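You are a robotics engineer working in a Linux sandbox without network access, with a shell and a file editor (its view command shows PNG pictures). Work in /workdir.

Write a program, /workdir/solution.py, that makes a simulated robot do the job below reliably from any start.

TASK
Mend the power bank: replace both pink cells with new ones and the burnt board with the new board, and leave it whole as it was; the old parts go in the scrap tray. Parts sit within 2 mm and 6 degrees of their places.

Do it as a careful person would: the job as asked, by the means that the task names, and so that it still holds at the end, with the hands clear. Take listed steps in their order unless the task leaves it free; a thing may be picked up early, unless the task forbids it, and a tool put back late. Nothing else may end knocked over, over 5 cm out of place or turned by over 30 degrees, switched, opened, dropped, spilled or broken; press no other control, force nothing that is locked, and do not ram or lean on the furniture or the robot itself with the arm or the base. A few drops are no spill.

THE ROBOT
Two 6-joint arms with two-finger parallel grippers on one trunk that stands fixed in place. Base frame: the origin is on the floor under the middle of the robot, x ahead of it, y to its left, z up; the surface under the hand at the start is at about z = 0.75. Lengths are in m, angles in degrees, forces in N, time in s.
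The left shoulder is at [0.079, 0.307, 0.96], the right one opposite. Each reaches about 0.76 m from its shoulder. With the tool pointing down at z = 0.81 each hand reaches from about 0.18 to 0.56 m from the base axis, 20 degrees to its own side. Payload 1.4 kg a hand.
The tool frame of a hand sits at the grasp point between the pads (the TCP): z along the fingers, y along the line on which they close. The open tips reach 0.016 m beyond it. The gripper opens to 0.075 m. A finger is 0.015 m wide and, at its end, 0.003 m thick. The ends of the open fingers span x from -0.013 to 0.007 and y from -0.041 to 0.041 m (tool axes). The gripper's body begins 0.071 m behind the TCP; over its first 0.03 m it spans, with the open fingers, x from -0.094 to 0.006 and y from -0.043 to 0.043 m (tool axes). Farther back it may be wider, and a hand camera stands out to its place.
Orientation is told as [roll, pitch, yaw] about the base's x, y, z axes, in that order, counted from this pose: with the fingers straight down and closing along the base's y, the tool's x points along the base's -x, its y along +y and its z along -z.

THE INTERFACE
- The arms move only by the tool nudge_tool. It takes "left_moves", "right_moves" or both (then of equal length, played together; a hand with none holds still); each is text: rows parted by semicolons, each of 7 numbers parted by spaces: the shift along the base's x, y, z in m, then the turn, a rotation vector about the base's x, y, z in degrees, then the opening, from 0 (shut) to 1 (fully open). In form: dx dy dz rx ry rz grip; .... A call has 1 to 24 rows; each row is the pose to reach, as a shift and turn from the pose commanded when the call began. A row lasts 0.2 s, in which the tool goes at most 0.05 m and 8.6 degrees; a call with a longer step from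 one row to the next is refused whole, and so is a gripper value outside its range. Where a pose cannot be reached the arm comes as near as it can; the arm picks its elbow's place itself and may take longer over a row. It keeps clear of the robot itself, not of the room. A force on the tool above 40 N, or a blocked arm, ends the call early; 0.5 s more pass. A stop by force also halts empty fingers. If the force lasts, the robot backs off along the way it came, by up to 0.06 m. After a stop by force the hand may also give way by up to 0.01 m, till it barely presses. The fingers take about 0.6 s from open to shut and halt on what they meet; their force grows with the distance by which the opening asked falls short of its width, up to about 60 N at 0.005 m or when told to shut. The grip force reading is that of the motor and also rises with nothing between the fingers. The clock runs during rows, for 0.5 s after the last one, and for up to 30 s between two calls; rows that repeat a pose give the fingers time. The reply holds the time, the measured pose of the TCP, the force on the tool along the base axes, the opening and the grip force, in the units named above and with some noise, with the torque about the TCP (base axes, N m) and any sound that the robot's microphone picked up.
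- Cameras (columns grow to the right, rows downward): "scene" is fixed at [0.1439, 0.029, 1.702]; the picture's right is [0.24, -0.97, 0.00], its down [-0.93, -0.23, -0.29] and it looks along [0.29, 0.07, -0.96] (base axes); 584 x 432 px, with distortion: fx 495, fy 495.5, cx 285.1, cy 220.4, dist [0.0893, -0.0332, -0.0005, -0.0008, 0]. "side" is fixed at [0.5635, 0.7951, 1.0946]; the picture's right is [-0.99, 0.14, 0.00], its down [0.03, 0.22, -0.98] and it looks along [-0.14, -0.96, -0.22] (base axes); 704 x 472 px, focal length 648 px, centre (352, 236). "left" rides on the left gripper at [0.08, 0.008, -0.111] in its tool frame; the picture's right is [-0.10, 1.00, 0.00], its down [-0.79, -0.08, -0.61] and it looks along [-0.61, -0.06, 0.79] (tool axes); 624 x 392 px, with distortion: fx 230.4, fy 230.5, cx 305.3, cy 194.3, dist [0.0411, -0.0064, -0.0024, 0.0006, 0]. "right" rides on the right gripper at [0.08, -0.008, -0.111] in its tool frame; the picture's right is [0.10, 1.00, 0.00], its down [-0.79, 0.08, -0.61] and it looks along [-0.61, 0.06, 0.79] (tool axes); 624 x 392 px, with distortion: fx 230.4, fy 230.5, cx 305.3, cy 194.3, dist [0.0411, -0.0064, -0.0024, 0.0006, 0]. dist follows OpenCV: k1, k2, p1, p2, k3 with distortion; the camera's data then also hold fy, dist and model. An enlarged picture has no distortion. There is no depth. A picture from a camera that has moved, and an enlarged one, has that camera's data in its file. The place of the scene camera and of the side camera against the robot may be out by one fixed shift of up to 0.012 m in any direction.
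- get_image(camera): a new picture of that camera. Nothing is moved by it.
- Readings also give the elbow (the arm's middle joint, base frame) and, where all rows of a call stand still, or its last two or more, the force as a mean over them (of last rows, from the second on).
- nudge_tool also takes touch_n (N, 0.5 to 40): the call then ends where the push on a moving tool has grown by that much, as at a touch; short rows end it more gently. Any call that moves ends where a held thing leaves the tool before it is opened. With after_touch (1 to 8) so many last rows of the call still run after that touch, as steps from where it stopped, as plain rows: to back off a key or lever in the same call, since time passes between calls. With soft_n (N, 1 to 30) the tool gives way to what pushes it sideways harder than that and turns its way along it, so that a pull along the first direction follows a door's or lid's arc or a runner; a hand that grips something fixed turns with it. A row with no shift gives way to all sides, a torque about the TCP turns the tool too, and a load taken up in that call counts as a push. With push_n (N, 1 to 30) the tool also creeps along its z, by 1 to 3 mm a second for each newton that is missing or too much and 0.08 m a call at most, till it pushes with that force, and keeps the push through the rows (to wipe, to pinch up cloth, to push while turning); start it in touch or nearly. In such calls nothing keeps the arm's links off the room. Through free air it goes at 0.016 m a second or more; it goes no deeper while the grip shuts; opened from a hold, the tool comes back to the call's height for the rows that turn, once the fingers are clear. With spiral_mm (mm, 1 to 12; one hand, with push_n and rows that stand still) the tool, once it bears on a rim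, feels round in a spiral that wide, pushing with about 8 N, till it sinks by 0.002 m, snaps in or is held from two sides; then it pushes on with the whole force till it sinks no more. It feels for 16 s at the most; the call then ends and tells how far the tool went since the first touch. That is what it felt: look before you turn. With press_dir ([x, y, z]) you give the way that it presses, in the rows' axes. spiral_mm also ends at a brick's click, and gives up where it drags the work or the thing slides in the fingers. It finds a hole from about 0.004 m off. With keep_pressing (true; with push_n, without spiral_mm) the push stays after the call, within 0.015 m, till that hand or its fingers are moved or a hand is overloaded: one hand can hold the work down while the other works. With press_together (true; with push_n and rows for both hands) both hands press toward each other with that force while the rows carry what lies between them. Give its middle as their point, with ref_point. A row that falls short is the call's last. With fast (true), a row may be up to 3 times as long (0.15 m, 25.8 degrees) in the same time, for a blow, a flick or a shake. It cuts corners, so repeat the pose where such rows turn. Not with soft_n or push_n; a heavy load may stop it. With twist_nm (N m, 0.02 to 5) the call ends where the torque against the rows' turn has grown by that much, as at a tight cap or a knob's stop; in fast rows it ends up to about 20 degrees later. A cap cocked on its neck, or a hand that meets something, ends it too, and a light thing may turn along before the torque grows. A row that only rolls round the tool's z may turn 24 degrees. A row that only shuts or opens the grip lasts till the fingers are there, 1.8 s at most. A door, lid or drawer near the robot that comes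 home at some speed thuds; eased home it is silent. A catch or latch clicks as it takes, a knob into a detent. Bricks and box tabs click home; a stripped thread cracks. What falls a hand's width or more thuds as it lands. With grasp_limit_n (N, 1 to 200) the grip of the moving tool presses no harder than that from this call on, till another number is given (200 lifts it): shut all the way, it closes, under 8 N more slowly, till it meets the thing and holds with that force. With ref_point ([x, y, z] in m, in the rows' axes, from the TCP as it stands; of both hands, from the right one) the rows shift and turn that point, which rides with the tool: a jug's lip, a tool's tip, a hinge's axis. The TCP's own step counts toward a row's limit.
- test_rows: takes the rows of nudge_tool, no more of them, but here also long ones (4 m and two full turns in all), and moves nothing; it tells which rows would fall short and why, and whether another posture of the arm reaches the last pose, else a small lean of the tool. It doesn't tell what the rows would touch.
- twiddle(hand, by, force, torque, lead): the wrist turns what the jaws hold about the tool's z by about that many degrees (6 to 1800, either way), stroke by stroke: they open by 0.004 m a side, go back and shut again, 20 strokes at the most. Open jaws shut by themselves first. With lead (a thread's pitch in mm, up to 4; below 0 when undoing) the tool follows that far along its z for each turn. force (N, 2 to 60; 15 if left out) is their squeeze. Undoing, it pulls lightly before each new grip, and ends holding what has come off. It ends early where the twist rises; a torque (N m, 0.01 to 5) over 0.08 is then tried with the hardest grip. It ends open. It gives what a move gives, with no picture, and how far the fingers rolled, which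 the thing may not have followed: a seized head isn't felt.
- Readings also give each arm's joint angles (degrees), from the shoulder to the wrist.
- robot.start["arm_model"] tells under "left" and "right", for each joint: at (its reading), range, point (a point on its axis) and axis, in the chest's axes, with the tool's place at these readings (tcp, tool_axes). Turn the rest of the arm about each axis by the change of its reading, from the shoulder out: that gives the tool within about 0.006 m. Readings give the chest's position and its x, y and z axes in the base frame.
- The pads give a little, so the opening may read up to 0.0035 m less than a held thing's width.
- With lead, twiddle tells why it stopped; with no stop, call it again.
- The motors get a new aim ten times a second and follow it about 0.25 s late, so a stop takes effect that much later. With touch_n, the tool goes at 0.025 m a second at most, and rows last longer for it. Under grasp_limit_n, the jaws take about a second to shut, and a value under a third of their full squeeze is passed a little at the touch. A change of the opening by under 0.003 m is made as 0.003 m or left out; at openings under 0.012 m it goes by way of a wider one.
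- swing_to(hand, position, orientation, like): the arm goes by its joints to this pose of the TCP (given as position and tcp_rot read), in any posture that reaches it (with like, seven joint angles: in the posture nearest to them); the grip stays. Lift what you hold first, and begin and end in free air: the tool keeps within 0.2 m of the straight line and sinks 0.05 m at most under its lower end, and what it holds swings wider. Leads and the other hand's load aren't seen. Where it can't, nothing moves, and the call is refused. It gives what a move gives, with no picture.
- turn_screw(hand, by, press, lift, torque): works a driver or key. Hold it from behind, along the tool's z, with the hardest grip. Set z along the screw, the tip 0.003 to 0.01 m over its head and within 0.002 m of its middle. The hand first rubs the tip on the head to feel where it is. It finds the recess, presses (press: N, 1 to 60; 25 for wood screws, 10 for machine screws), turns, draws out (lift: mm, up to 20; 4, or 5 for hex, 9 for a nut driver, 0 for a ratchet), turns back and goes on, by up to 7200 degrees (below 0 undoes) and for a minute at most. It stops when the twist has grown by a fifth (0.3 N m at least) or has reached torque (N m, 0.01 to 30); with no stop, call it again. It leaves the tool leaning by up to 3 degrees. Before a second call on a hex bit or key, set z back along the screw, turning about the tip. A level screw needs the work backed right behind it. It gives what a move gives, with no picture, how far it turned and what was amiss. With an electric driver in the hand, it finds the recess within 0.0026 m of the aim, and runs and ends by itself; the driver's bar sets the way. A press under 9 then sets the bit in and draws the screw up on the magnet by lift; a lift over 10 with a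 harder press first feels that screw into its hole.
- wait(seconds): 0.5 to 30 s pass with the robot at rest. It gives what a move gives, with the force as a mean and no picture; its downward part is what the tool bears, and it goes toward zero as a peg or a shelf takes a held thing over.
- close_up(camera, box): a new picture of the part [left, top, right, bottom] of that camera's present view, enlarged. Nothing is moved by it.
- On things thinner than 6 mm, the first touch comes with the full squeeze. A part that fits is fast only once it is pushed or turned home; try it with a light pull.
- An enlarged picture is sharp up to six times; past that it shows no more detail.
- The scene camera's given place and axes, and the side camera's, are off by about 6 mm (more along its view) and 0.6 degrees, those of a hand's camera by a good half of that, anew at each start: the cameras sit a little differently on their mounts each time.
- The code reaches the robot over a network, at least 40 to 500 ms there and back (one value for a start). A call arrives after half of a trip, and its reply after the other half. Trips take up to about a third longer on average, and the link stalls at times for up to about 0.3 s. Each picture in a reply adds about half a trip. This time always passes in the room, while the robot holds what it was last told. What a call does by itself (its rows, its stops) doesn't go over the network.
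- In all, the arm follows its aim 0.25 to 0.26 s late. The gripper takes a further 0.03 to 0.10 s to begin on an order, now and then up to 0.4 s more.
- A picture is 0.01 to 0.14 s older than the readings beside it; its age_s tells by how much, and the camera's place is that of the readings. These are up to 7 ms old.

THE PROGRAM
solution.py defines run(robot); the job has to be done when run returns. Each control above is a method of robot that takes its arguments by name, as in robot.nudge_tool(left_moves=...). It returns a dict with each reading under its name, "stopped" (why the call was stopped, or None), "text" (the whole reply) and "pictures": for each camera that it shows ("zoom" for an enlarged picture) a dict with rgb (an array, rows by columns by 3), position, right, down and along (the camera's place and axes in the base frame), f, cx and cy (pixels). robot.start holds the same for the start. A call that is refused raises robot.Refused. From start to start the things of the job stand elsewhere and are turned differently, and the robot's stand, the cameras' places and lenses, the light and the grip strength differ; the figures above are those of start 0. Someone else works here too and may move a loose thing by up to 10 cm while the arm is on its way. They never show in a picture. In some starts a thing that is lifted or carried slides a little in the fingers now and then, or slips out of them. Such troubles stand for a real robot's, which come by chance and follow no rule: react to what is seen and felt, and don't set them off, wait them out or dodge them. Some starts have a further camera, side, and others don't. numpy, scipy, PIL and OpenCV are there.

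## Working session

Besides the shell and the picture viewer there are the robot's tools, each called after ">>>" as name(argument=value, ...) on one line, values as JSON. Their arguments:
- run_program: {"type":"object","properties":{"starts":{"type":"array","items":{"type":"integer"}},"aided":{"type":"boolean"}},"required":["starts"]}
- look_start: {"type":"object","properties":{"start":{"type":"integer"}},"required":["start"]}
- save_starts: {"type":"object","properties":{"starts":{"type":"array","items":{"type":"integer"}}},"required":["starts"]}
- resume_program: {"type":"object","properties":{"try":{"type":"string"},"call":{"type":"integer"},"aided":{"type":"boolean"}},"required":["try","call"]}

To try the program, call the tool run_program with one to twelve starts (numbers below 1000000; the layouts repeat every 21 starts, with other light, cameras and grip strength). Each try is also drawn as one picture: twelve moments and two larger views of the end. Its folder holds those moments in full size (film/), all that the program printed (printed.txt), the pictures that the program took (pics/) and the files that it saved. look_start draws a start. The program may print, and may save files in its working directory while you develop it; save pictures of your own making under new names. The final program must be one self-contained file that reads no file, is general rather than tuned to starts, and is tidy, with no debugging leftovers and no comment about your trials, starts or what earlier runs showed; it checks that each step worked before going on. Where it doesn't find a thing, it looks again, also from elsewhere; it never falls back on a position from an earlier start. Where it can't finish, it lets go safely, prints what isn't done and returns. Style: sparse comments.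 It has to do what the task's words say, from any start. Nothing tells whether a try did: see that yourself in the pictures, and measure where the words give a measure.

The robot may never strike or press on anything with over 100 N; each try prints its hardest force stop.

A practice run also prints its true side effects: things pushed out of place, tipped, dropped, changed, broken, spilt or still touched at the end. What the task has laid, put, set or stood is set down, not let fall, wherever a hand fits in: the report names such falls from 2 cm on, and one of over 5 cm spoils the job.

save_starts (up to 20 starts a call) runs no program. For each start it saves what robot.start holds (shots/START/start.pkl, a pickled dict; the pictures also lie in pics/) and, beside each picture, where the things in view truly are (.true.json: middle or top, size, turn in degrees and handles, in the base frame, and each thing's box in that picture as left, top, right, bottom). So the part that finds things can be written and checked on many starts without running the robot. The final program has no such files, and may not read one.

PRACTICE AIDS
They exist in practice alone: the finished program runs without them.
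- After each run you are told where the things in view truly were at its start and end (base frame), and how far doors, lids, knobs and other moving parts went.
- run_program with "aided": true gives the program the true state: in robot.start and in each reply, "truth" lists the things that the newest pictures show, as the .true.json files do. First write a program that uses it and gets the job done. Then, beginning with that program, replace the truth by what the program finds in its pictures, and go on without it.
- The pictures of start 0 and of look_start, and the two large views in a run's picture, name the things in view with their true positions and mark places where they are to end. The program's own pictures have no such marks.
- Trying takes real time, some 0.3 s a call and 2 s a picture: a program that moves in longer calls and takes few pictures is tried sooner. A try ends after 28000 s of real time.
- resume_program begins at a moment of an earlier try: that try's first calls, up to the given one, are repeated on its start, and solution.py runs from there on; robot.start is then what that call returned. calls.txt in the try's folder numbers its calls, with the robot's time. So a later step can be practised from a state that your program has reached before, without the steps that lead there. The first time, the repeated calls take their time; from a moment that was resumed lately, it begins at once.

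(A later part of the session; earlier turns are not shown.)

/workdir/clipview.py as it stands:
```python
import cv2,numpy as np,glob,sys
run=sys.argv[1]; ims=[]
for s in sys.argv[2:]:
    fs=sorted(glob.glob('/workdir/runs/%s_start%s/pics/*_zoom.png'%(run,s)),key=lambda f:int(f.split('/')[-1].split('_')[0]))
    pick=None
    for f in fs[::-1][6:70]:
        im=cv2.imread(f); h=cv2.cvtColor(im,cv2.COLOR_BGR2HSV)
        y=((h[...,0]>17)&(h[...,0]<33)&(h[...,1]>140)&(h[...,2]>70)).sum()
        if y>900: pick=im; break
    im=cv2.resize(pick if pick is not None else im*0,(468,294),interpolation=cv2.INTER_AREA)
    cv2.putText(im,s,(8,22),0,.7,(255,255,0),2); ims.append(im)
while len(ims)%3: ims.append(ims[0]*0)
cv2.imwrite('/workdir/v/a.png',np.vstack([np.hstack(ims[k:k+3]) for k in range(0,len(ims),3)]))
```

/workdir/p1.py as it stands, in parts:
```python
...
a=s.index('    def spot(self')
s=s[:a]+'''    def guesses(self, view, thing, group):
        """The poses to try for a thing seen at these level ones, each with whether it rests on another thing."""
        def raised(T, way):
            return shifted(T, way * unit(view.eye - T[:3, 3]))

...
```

```bash
cd /workdir && python3 - <<'E'
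import re
s=open('measure.py').read()
new='''D={
238:[(.364,-.06,.763,-72),(.355,-.059,.763,-70),(.338,-.011,.763,-70),(.37,-.054,.763,-70),(.339,-.065,.763,-70),(.35,-.046,.768,-70),(.356,-.216,0,-90),(.328,-.222,.763,0),(.395,-.221,.763,0),(.371,-.217,.758,0)],
239:[(.383,-.085,.763,-144),(.397,-.088,.763,-145),(.439,-.059,.763,-145),(.406,-.101,.763,-145),(.388,-.074,.763,-145),(.409,-.08,.768,-145),(.536,-.171,0,-172),(.548,-.199,.763,0),(.519,-.16,.763,0),(.555,-.148,.758,0)],
240:[(.412,-.057,.763,-92),(.411,-.056,.763,-92),(.413,-.005,.763,-92),(.395,-.056,.763,-92),(.428,-.057,.763,-92),(.412,-.042,.768,-92),(.407,-.218,0,-90),(.405,-.232,.763,0),(.37,-.227,.763,0),(.437,-.218,.758,0)],
241:[(.461,-.065,.763,-79),(.46,-.062,.763,-79),(.45,-.012,.763,-78),(.444,-.065,.763,-78),(.476,-.059,.763,-78),(.458,-.048,.768,-79),(.636,-.092,0,-38),(.665,-.093,.763,0),(.636,-.07,.763,0),(.623,-.115,.758,0)],
242:[(.329,-.01,.763,-128),(.327,-.011,.763,-128),(.359,.029,.763,-128),(.314,-.001,.763,-128),(.34,-.021,.763,-128),(.336,0,.768,-128),(.511,-.034,0,-107),(.51,-.018,.763,0),(.492,-.057,.763,0),(.552,-.048,.758,0)],
243:[(.364,-.078,.763,-129),(.36,-.079,.763,-129),(.392,-.039,.763,-130),(.347,-.068,.763,-129),(.372,-.089,.763,-129),(.369,-.068,.768,-129),(.527,-.11,0,129),(.51,-.132,.763,0),(.554,-.096,.763,0),(.536,-.106,.758,0)],
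244:[(.503,-.114,.763,-154),(.501,-.112,.763,-153),(.546,-.088,.763,-153),(.508,-.126,.763,-153),(.493,-.097,.763,-153),(.513,-.105,.768,-153),(.354,-.038,0,50),(.329,-.026,.763,0),(.376,-.065,.763,0),(.362,-.045,.758,0)],
245:[(.486,-.126,.763,-108),(.476,-.133,.763,-107),(.491,-.085,.763,-108),(.461,-.128,.763,-107),(.492,-.138,.763,-107),(.48,-.12,.768,-107),(.306,-.267,0,-90),(.276,-.273,.763,0),(.311,-.275,.763,0),(.347,-.269,.758,0)],
246:[(.342,.027,.763,-131),(.342,.028,.763,-131),(.375,.067,.763,-130),(.329,.039,.763,-131),(.354,.018,.763,-131),(.351,.039,.768,-130),(.356,-.116,0,-90),(.388,-.12,.763,0),(.327,-.119,.763,0),(.364,-.124,.758,0)],
251:[(.482,-.103,.763,-117),(.483,-.103,.763,-116),(.505,-.057,.763,-117),(.497,-.11,.763,-117),(.468,-.095,.763,-116),(.489,-.09,.768,-116),(.455,-.265,0,-90),(.497,-.261,.763,0),(.427,-.276,.763,0),(.476,-.269,.758,0)],
252:[(.455,-.157,.763,-107),(.464,-.156,.763,-107),(.479,-.107,.763,-107),(.449,-.151,.763,-106),(.48,-.161,.763,-106),(.468,-.143,.768,-107),(.37,-.041,0,-66),(.349,-.058,.763,0),(.401,-.022,.763,0),(.377,-.035,.758,0)],
257:[(.444,-.125,.763,178),(.445,-.127,.763,179),(.496,-.128,.763,178),(.445,-.111,.763,179),(.444,-.144,.763,178),(.459,-.128,.768,179),(.395,.084,0,-155),(.412,.061,.763,0),(.384,.124,.763,0),(.393,.093,.758,0)]}
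'''
open('measure2.py','w').write(s[:s.index('D={')]+new+s[s.index('def loc'):])
E
python3 measure2.py; grep -v "nudge_tool$\|close_up$\|wait$\|get_image$" runs/073_start252/calls.txt | head; cat src/b_arm.py | sed -n 95,313p
```

```text
238 off mm [0.5 0.5 1.1 0.3] turn 0 in tray True case moved 9
239 off mm [0.5 0.2 0.9 0.6] turn 0 in tray True case moved 14
240 off mm [0.4 0.6 1.1 0.5] turn 0 in tray True case moved 1
241 off mm [0.4 0.3 0.3 0.7] turn 1 in tray True case moved 3
242 off mm [0.8 0.4 0.4 0.4] turn 0 in tray True case moved 2
243 off mm [0.6 1.1 0.4 0.3] turn 1 in tray True case moved 4
244 off mm [1.  0.4 1.  0.8] turn 0 in tray True case moved 3
245 off mm [0.5 0.4 0.8 0.3] turn 1 in tray True case moved 12
246 off mm [0.8 1.1 0.5 0.5] turn 1 in tray True case moved 1
251 off mm [0.5 0.4 1.2 0.5] turn 1 in tray True case moved 1
252 off mm [0.5 0.4 0.8 0.3] turn 1 in tray True case moved 9
257 off mm [0.3 0.3 1.2 0.8] turn 1 in tray True case moved 2
1 0.9 s swing_to
4 4.4 s swing_to
328 518.2 s swing_to
        self.value[key] = value
        self.fade(key, np.zeros(6), sigma)

    def fade(self, key, keep, sigma):
        s = self.slot[key]
        self.P[s] *= keep[:, None]
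        self.P[:, s] *= keep
        self.P[s, s] += np.diag(np.square(sigma))

    def matrix(self, parts):
        H = np.zeros((6, len(self.P)))
        for key, block in parts.items():
            H[:, self.slot[key]] = block
        return H

    def doubt(self, parts):
        H = self.matrix(parts)
        return H @ self.P @ H.T

    def update(self, parts, miss, noise):
        H = self.matrix(parts)
        K = self.P @ H.T @ np.linalg.inv(H @ self.P @ H.T + noise)
        step = K @ miss
        keep = np.eye(len(self.P)) - K @ H
        self.P = keep @ self.P @ keep.T + K @ noise @ K.T
        for key, s in self.slot.items():
            v = self.value[key]
            self.value[key] = nudged(v, step[s]) if v.ndim == 2 else v + step[s]


def sigmas(shift, height, tilt, yaw):
    return np.array([shift * MM, shift * MM, height * MM, tilt * DEG, tilt * DEG, yaw * DEG])


def lever(r):
    """Takes a small motion to the same motion about a point r further on."""
    A = np.eye(6)
    A[:3, 3:] = np.cross(r, np.eye(3))
    return A


class Link:
    """The robot, its latest readings, and how many more catches were heard to open than to close."""

    def __init__(self, robot):
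        self.robot = robot
        self.now = dict(robot.start)
        self.unsnapped = 0

    def call(self, name, **arguments):
        try:
            reply = getattr(self.robot, name)(**arguments)
        except self.robot.Refused as refusal:
            raise Trouble("%s was refused: %s" % (name, refusal))
        self.now.update(reply)
        heard = " ".join(line for line in reply.get("text", "").splitlines() if line.startswith("heard"))
        self.unsnapped += heard.count("pop") - heard.count("snap")
        return reply


class Arm:
    ZERO = np.array([1.0, 1.2, 1.5, 2.7, 1.5, 2.2])
    PLAY = np.array([0.14, 0.08, 0.08, 0.12, 0.12, 0.12])
    PLAY_SPAN = np.array([0.3, 4, 4, 4, 2, 2])

    def __init__(self, link, estimate, hand):
        self.link, self.estimate, self.hand = link, estimate, hand
        self.opening, self.load = OPEN, None
        self.aim, self.lag, self.adrift = self.joints, np.zeros(6), True
        # Straight ahead of the shoulder, the joints' errors turn the tool without shifting it.
        truest = ik(hand, pose(root(hand) + (0.26, 0, -0.09)) @ DOWN)
        self.discount = jacobian(hand, truest) * np.repeat([1, 0], 3)[:, None]
        estimate.set((hand, "foot"), np.zeros(6), sigmas(3, 3, 0, 0))
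        estimate.set((hand, "zero"), np.zeros(6), self.ZERO)
        estimate.set((hand, "play"), np.zeros(6), self.PLAY)
        estimate.set((hand, "mount"), np.eye(4), sigmas(4, 4, 0.4, 0.4))

    @property
    def reading(self):
        now = self.link.now
        R = Rotation.from_euler("xyz", now[self.hand + "_tcp_rot"], degrees=True).as_matrix()
        return pose(now[self.hand + "_position"], R) @ DOWN

    @property
    def joints(self):
        return ik(self.hand, self.reading)

    @property
    def error(self):
        return self.estimate.value[self.hand, "zero"] + self.estimate.value[self.hand, "play"]

    @property
    def offset(self):
        value = self.estimate.value
        return (value[self.hand, "foot"] - self.discount @ value[self.hand, "zero"] * DEG)[:3]

    @property
    def q(self):
        return self.joints + self.error

    @property
    def T(self):
        return self.tool(self.q)

    @property
    def mount(self):
        return self.estimate.value[self.hand, "mount"]

    @property
    def width(self):
        return self.link.now[self.hand + "_gripper_width"] / MM

    @property
    def force(self):
        """The force that the soft joints put on what the tool touches."""
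        J = jacobian(self.hand, self.joints)[:3]
        torque = (self.aim - self.joints) * STIFFNESS
        w = 1 / (FRICTION * STIFFNESS)
        return np.linalg.lstsq((J * w).T, torque * w, rcond=None)[0]

    def tool(self, q):
        """Where the tool truly is in a true posture."""
        return shifted(fk(self.hand, q), self.offset)

    def posture(self, T):
        return ik(self.hand, shifted(T, -self.offset))

    def joints_for(self, T):
        return self.posture(T) - self.error

    def must_reach(self, T):
        if posture_cost(self.joints_for(T)) > 70:
            raise Trouble("a pose is out of the %s arm's reach" % self.hand)

    def above(self, T, height):
        """The pose so many mm over T, drawn towards the shoulder if the arm would be too straight."""
        T = shifted(T, UP * height * MM)
        back = unit((root(self.hand) - T[:3, 3]) * (1, 1, 0))
        for _ in range(int((height - 4) / 4)):
            if self.joints_for(T)[2] < 39:
                T = shifted(T, back * MM)
        return T

    def rest(self):
        self.link.call("wait", seconds=0.5)

    def settle(self):
        """Make the commanded pose known again by aiming at the pose that is read."""
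        now = self.link.now
        self.aim, self.adrift = self.joints, True
        with contextlib.suppress(Trouble):
            self.link.call("swing_to", hand=self.hand, position=list(now[self.hand + "_position"]),
                           orientation=list(now[self.hand + "_tcp_rot"]), like=list(now[self.hand + "_joint angles"]))
            self.adrift = False

    def play(self, aims):
        """Run through joint aims, one row each."""
        before, stopped = self.joints, None
        for i in range(0, len(aims), 18):
            start = fk(self.hand, self.aim)
            rows = [np.r_[gap(fk(self.hand, q), start) / np.repeat([1, DEG], 3), self.opening / OPEN]
                    for q in aims[i:i + 18]]
            text = "; ".join(" ".join("%.6f" % v for v in row) for row in rows)
            reply = self.link.call("nudge_tool", **{self.hand + "_moves": text})
            self.aim = aims[i:i + 18][-1]
            stopped = reply["stopped"] or ("out of reach" if "out of reach" in reply["text"] else None)
            if stopped:
                self.settle()
                break
        keep = np.exp(-np.abs(self.joints - before) / self.PLAY_SPAN)
        self.estimate.value[self.hand, "play"] *= keep
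        self.estimate.fade((self.hand, "play"), keep, self.PLAY * np.sqrt(1 - keep ** 2))
        if self.load and self.opening == 0 and self.width < self.load.width - 5:
            raise Trouble("the %s slipped from the fingers" % self.load.name)
        if stopped:
            raise Trouble("the %s arm was stopped: %s" % (self.hand, stopped))

    def glide(self, corners, step=0.03, least=3):
        """Move the aim through joint-space corners, easing in and out."""
        knots = [self.aim]
        for corner in corners:
            knots += list(np.linspace(knots[-1], np.clip(corner, *LIMITS.T), 9)[1:])
        poses = [fk(self.hand, q) for q in knots]
        moves = np.array([gap(b, a) for a, b in zip(poses, poses[1:])])
        turns = np.maximum(np.linalg.norm(moves[:, 3:], axis=1) / DEG, np.abs(np.diff(knots, axis=0)).max(1))
        rows = np.maximum(np.linalg.norm(moves[:, :3], axis=1) / step, turns / min(6.5, step / 0.0035))
        way = np.r_[0, np.cumsum(rows + 1e-9)]
        count = max(least, math.ceil(way[-1]) + 2)
        speed = np.minimum(np.minimum(np.arange(1, count + 1), np.arange(count, 0, -1)), 3)
        stops = np.cumsum(speed) / speed.sum() * way[-1]
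        self.play(list(np.array([np.interp(stops, way, column) for column in np.array(knots).T]).T))

    def move(self, T, step=0.012):
        """Take the tool along a straight line to T, leading the joints by their friction."""
        self.must_reach(T)
        start = self.T
        count = 1 + int(norm(gap(T, start)[:3]) / 0.01)
        path = [self.joints_for(between(start, T, (i + 1) / count)) for i in range(count)]
        self.lag = np.clip((path[-1] - self.joints) / 0.5, -1, 1) * FRICTION
        self.glide([q + self.lag for q in path], step)

    def creep(self, T, gain=0.6):
        """A short step to T that makes up for how the joints have been trailing their aim."""
        self.lag += gain * (self.aim - self.joints - self.lag)
        self.glide([self.joints_for(T) + self.lag], 0.004, 2)

    def press(self, newtons):
        """Bear down on what the tool touches."""
        q = self.joints
        lead = bend(self.hand, q, -newtons * UP)
        self.glide([q + lead * min(1, MOST_OVERSHOOT / overshoot(self.hand, q, q + lead))], 0.012)

    def relax(self):
        self.press(2)
        self.glide([self.joints], 0.02)

    def grip(self, opening):
        self.opening = min(OPEN, max(0.0, opening))
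        self.play([self.aim] * 3)
```

View /workdir/runs/073_start252/film.png

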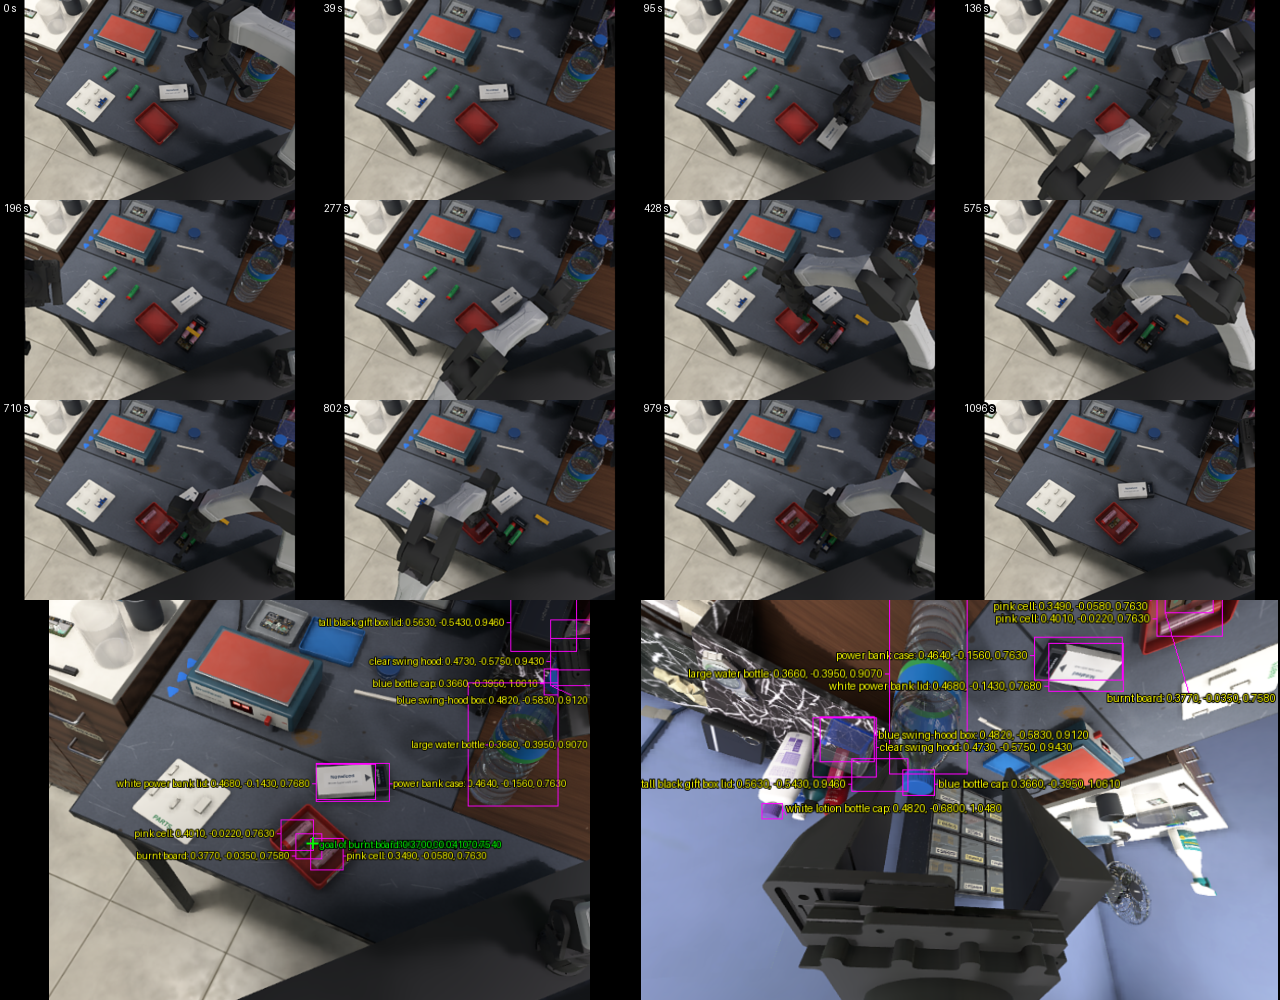

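```bash
cd /workdir && sed -n 318,352p runs/073_start252/calls.txt | tr '\n' ';'; python3 - <<'E'
import cv2,numpy as np,glob
d='/workdir/runs/073_start252/'
calls=[l.split() for l in open(d+'calls.txt') if l[0].isdigit()]
picc=[c for c in calls if c[3] in('close_up','get_image')]
fs=sorted(glob.glob(d+'pics/*.png'),key=lambda f:(int(f.split('/')[-1].split('_')[0]),f))
fs=[f for f in fs if not f.split('/')[-1].startswith('000')]
print(len(picc),len(fs),[f.split('/')[-1] for f in fs[:8]])
k=next(i for i,c in enumerate(picc) if int(c[0])>328)
k2=k+len(fs)-len(picc)
ims=[]
for j in range(-3,9):
    im=cv2.resize(cv2.imread(fs[k2+j]),(468,294),interpolation=cv2.INTER_AREA)
    cv2.putText(im,'%s c%s %ss'%(fs[k2+j].split('/')[-1][:-4],picc[k+j][0],picc[k+j][1]),(8,20),0,.6,(255,255,0),2); ims.append(im)
cv2.imwrite('/workdir/v/a.png',np.vstack([np.hstack(ims[k:k+3]) for k in range(0,12,3)]))
E
```

```text
318 504.8 s close_up;319 506.7 s nudge_tool;320 508.0 s nudge_tool;321 509.3 s nudge_tool;322 510.8 s nudge_tool;323 512.1 s nudge_tool;324 513.4 s nudge_tool;325 514.7 s nudge_tool;326 516.2 s nudge_tool;327 517.3 s nudge_tool;328 518.2 s swing_to;329 520.1 s nudge_tool;330 522.0 s nudge_tool;331 522.2 s get_image;332 522.7 s close_up;333 531.5 s nudge_tool;334 533.4 s nudge_tool;335 537.8 s nudge_tool;336 539.3 s nudge_tool;337 539.5 s close_up;338 540.8 s wait;339 541.0 s close_up;340 543.0 s nudge_tool;341 543.2 s close_up;342 545.0 s nudge_tool;343 546.5 s nudge_tool;344 546.6 s close_up;345 548.5 s nudge_tool;346 549.8 s nudge_tool;347 550.0 s close_up;348 551.5 s nudge_tool;349 552.8 s nudge_tool;350 554.1 s nudge_tool;351 555.4 s nudge_tool;352 556.7 s nudge_tool;191 191 ['002_zoom.png', '005_zoom.png', '009_zoom.png', '011_zoom.png', '012_scene.png', '013_zoom.png',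 '014_zoom.png', '015_zoom.png']
```

View /workdir/v/a.png

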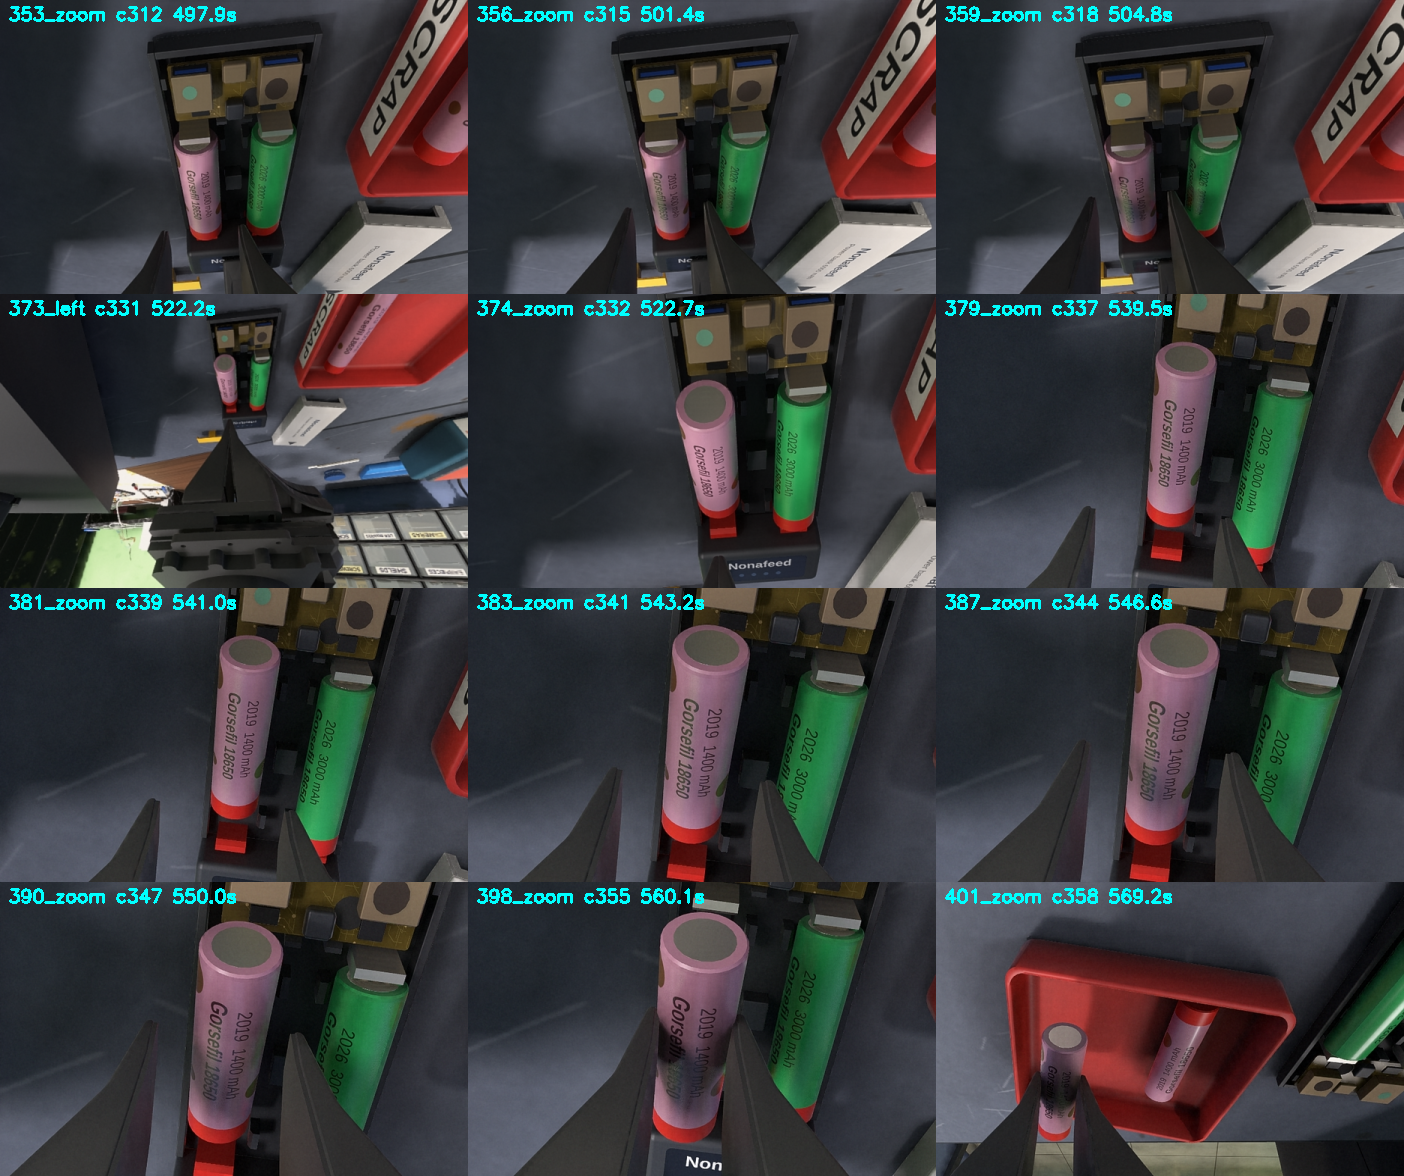

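```bash
cd /workdir && python3 clipview.py 073 238 239 240 241 242 243 244 245 246 251 252 257 && python3 - <<'E'
import cv2,numpy as np
S=(238,239,240,241,242,243,244,245,246,251,252,257)
clip=cv2.imread('/workdir/v/a.png'); ims=[]
for n,s in enumerate(S):
    im=cv2.imread('/workdir/runs/073_start%d/film.png'%s)[600:,40:600]
    c=clip[294*(n//3):294*(n//3+1),468*(n%3):468*(n%3+1)]
    ims.append(np.hstack([cv2.resize(im,(266,190),interpolation=cv2.INTER_AREA),cv2.resize(c,(228,190),interpolation=cv2.INTER_AREA)]))
cv2.imwrite('/workdir/v/b.png',np.vstack([np.hstack(ims[k:k+3]) for k in (0,3,6,9)]))
E
cmp solution.py runs/073_start257/solution.py && cmp solution.py runs/072_start20/solution.py && echo same file; cat runs/07[23]_start*/printed.txt | sort | uniq -c; grep -l Setback runs/07[23]_start*/printed.txt | wc -l
```

```text
same file
      2 Setback: something is in the way of the burnt board
      1 Setback: the fingers do not get down beside the new board
      2 Setback: the left arm was stopped: out of reach
      2 Setback: the lid is not to be seen
      1 Setback: the new board is not to be seen
      3 Setback: the new cell is not to be seen
      1 Setback: the right arm was stopped: stopped in row 1 (left hand): the held thing left the tool; the commanded pose is now the measured one
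     24 The power bank is mended.
10
```

View /workdir/v/b.png

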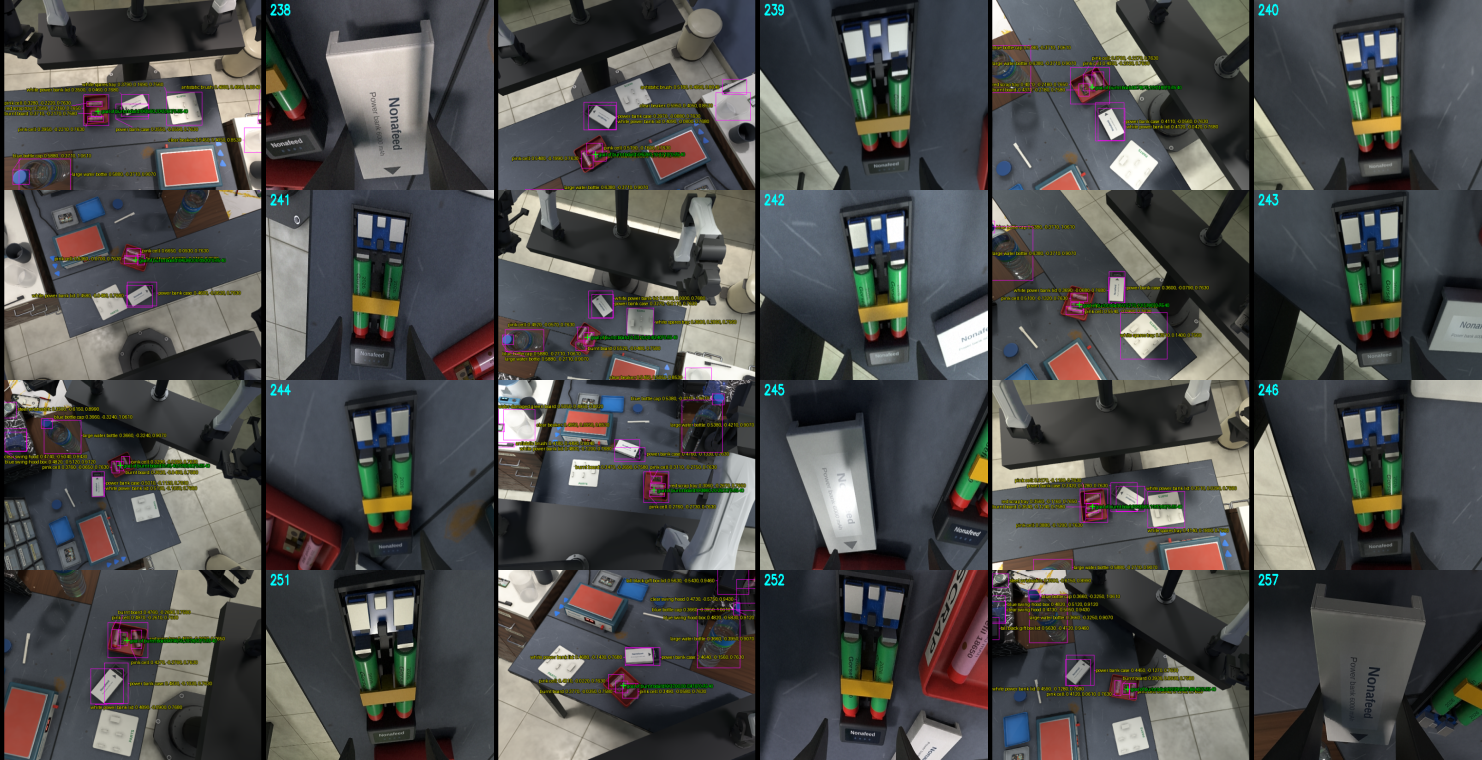

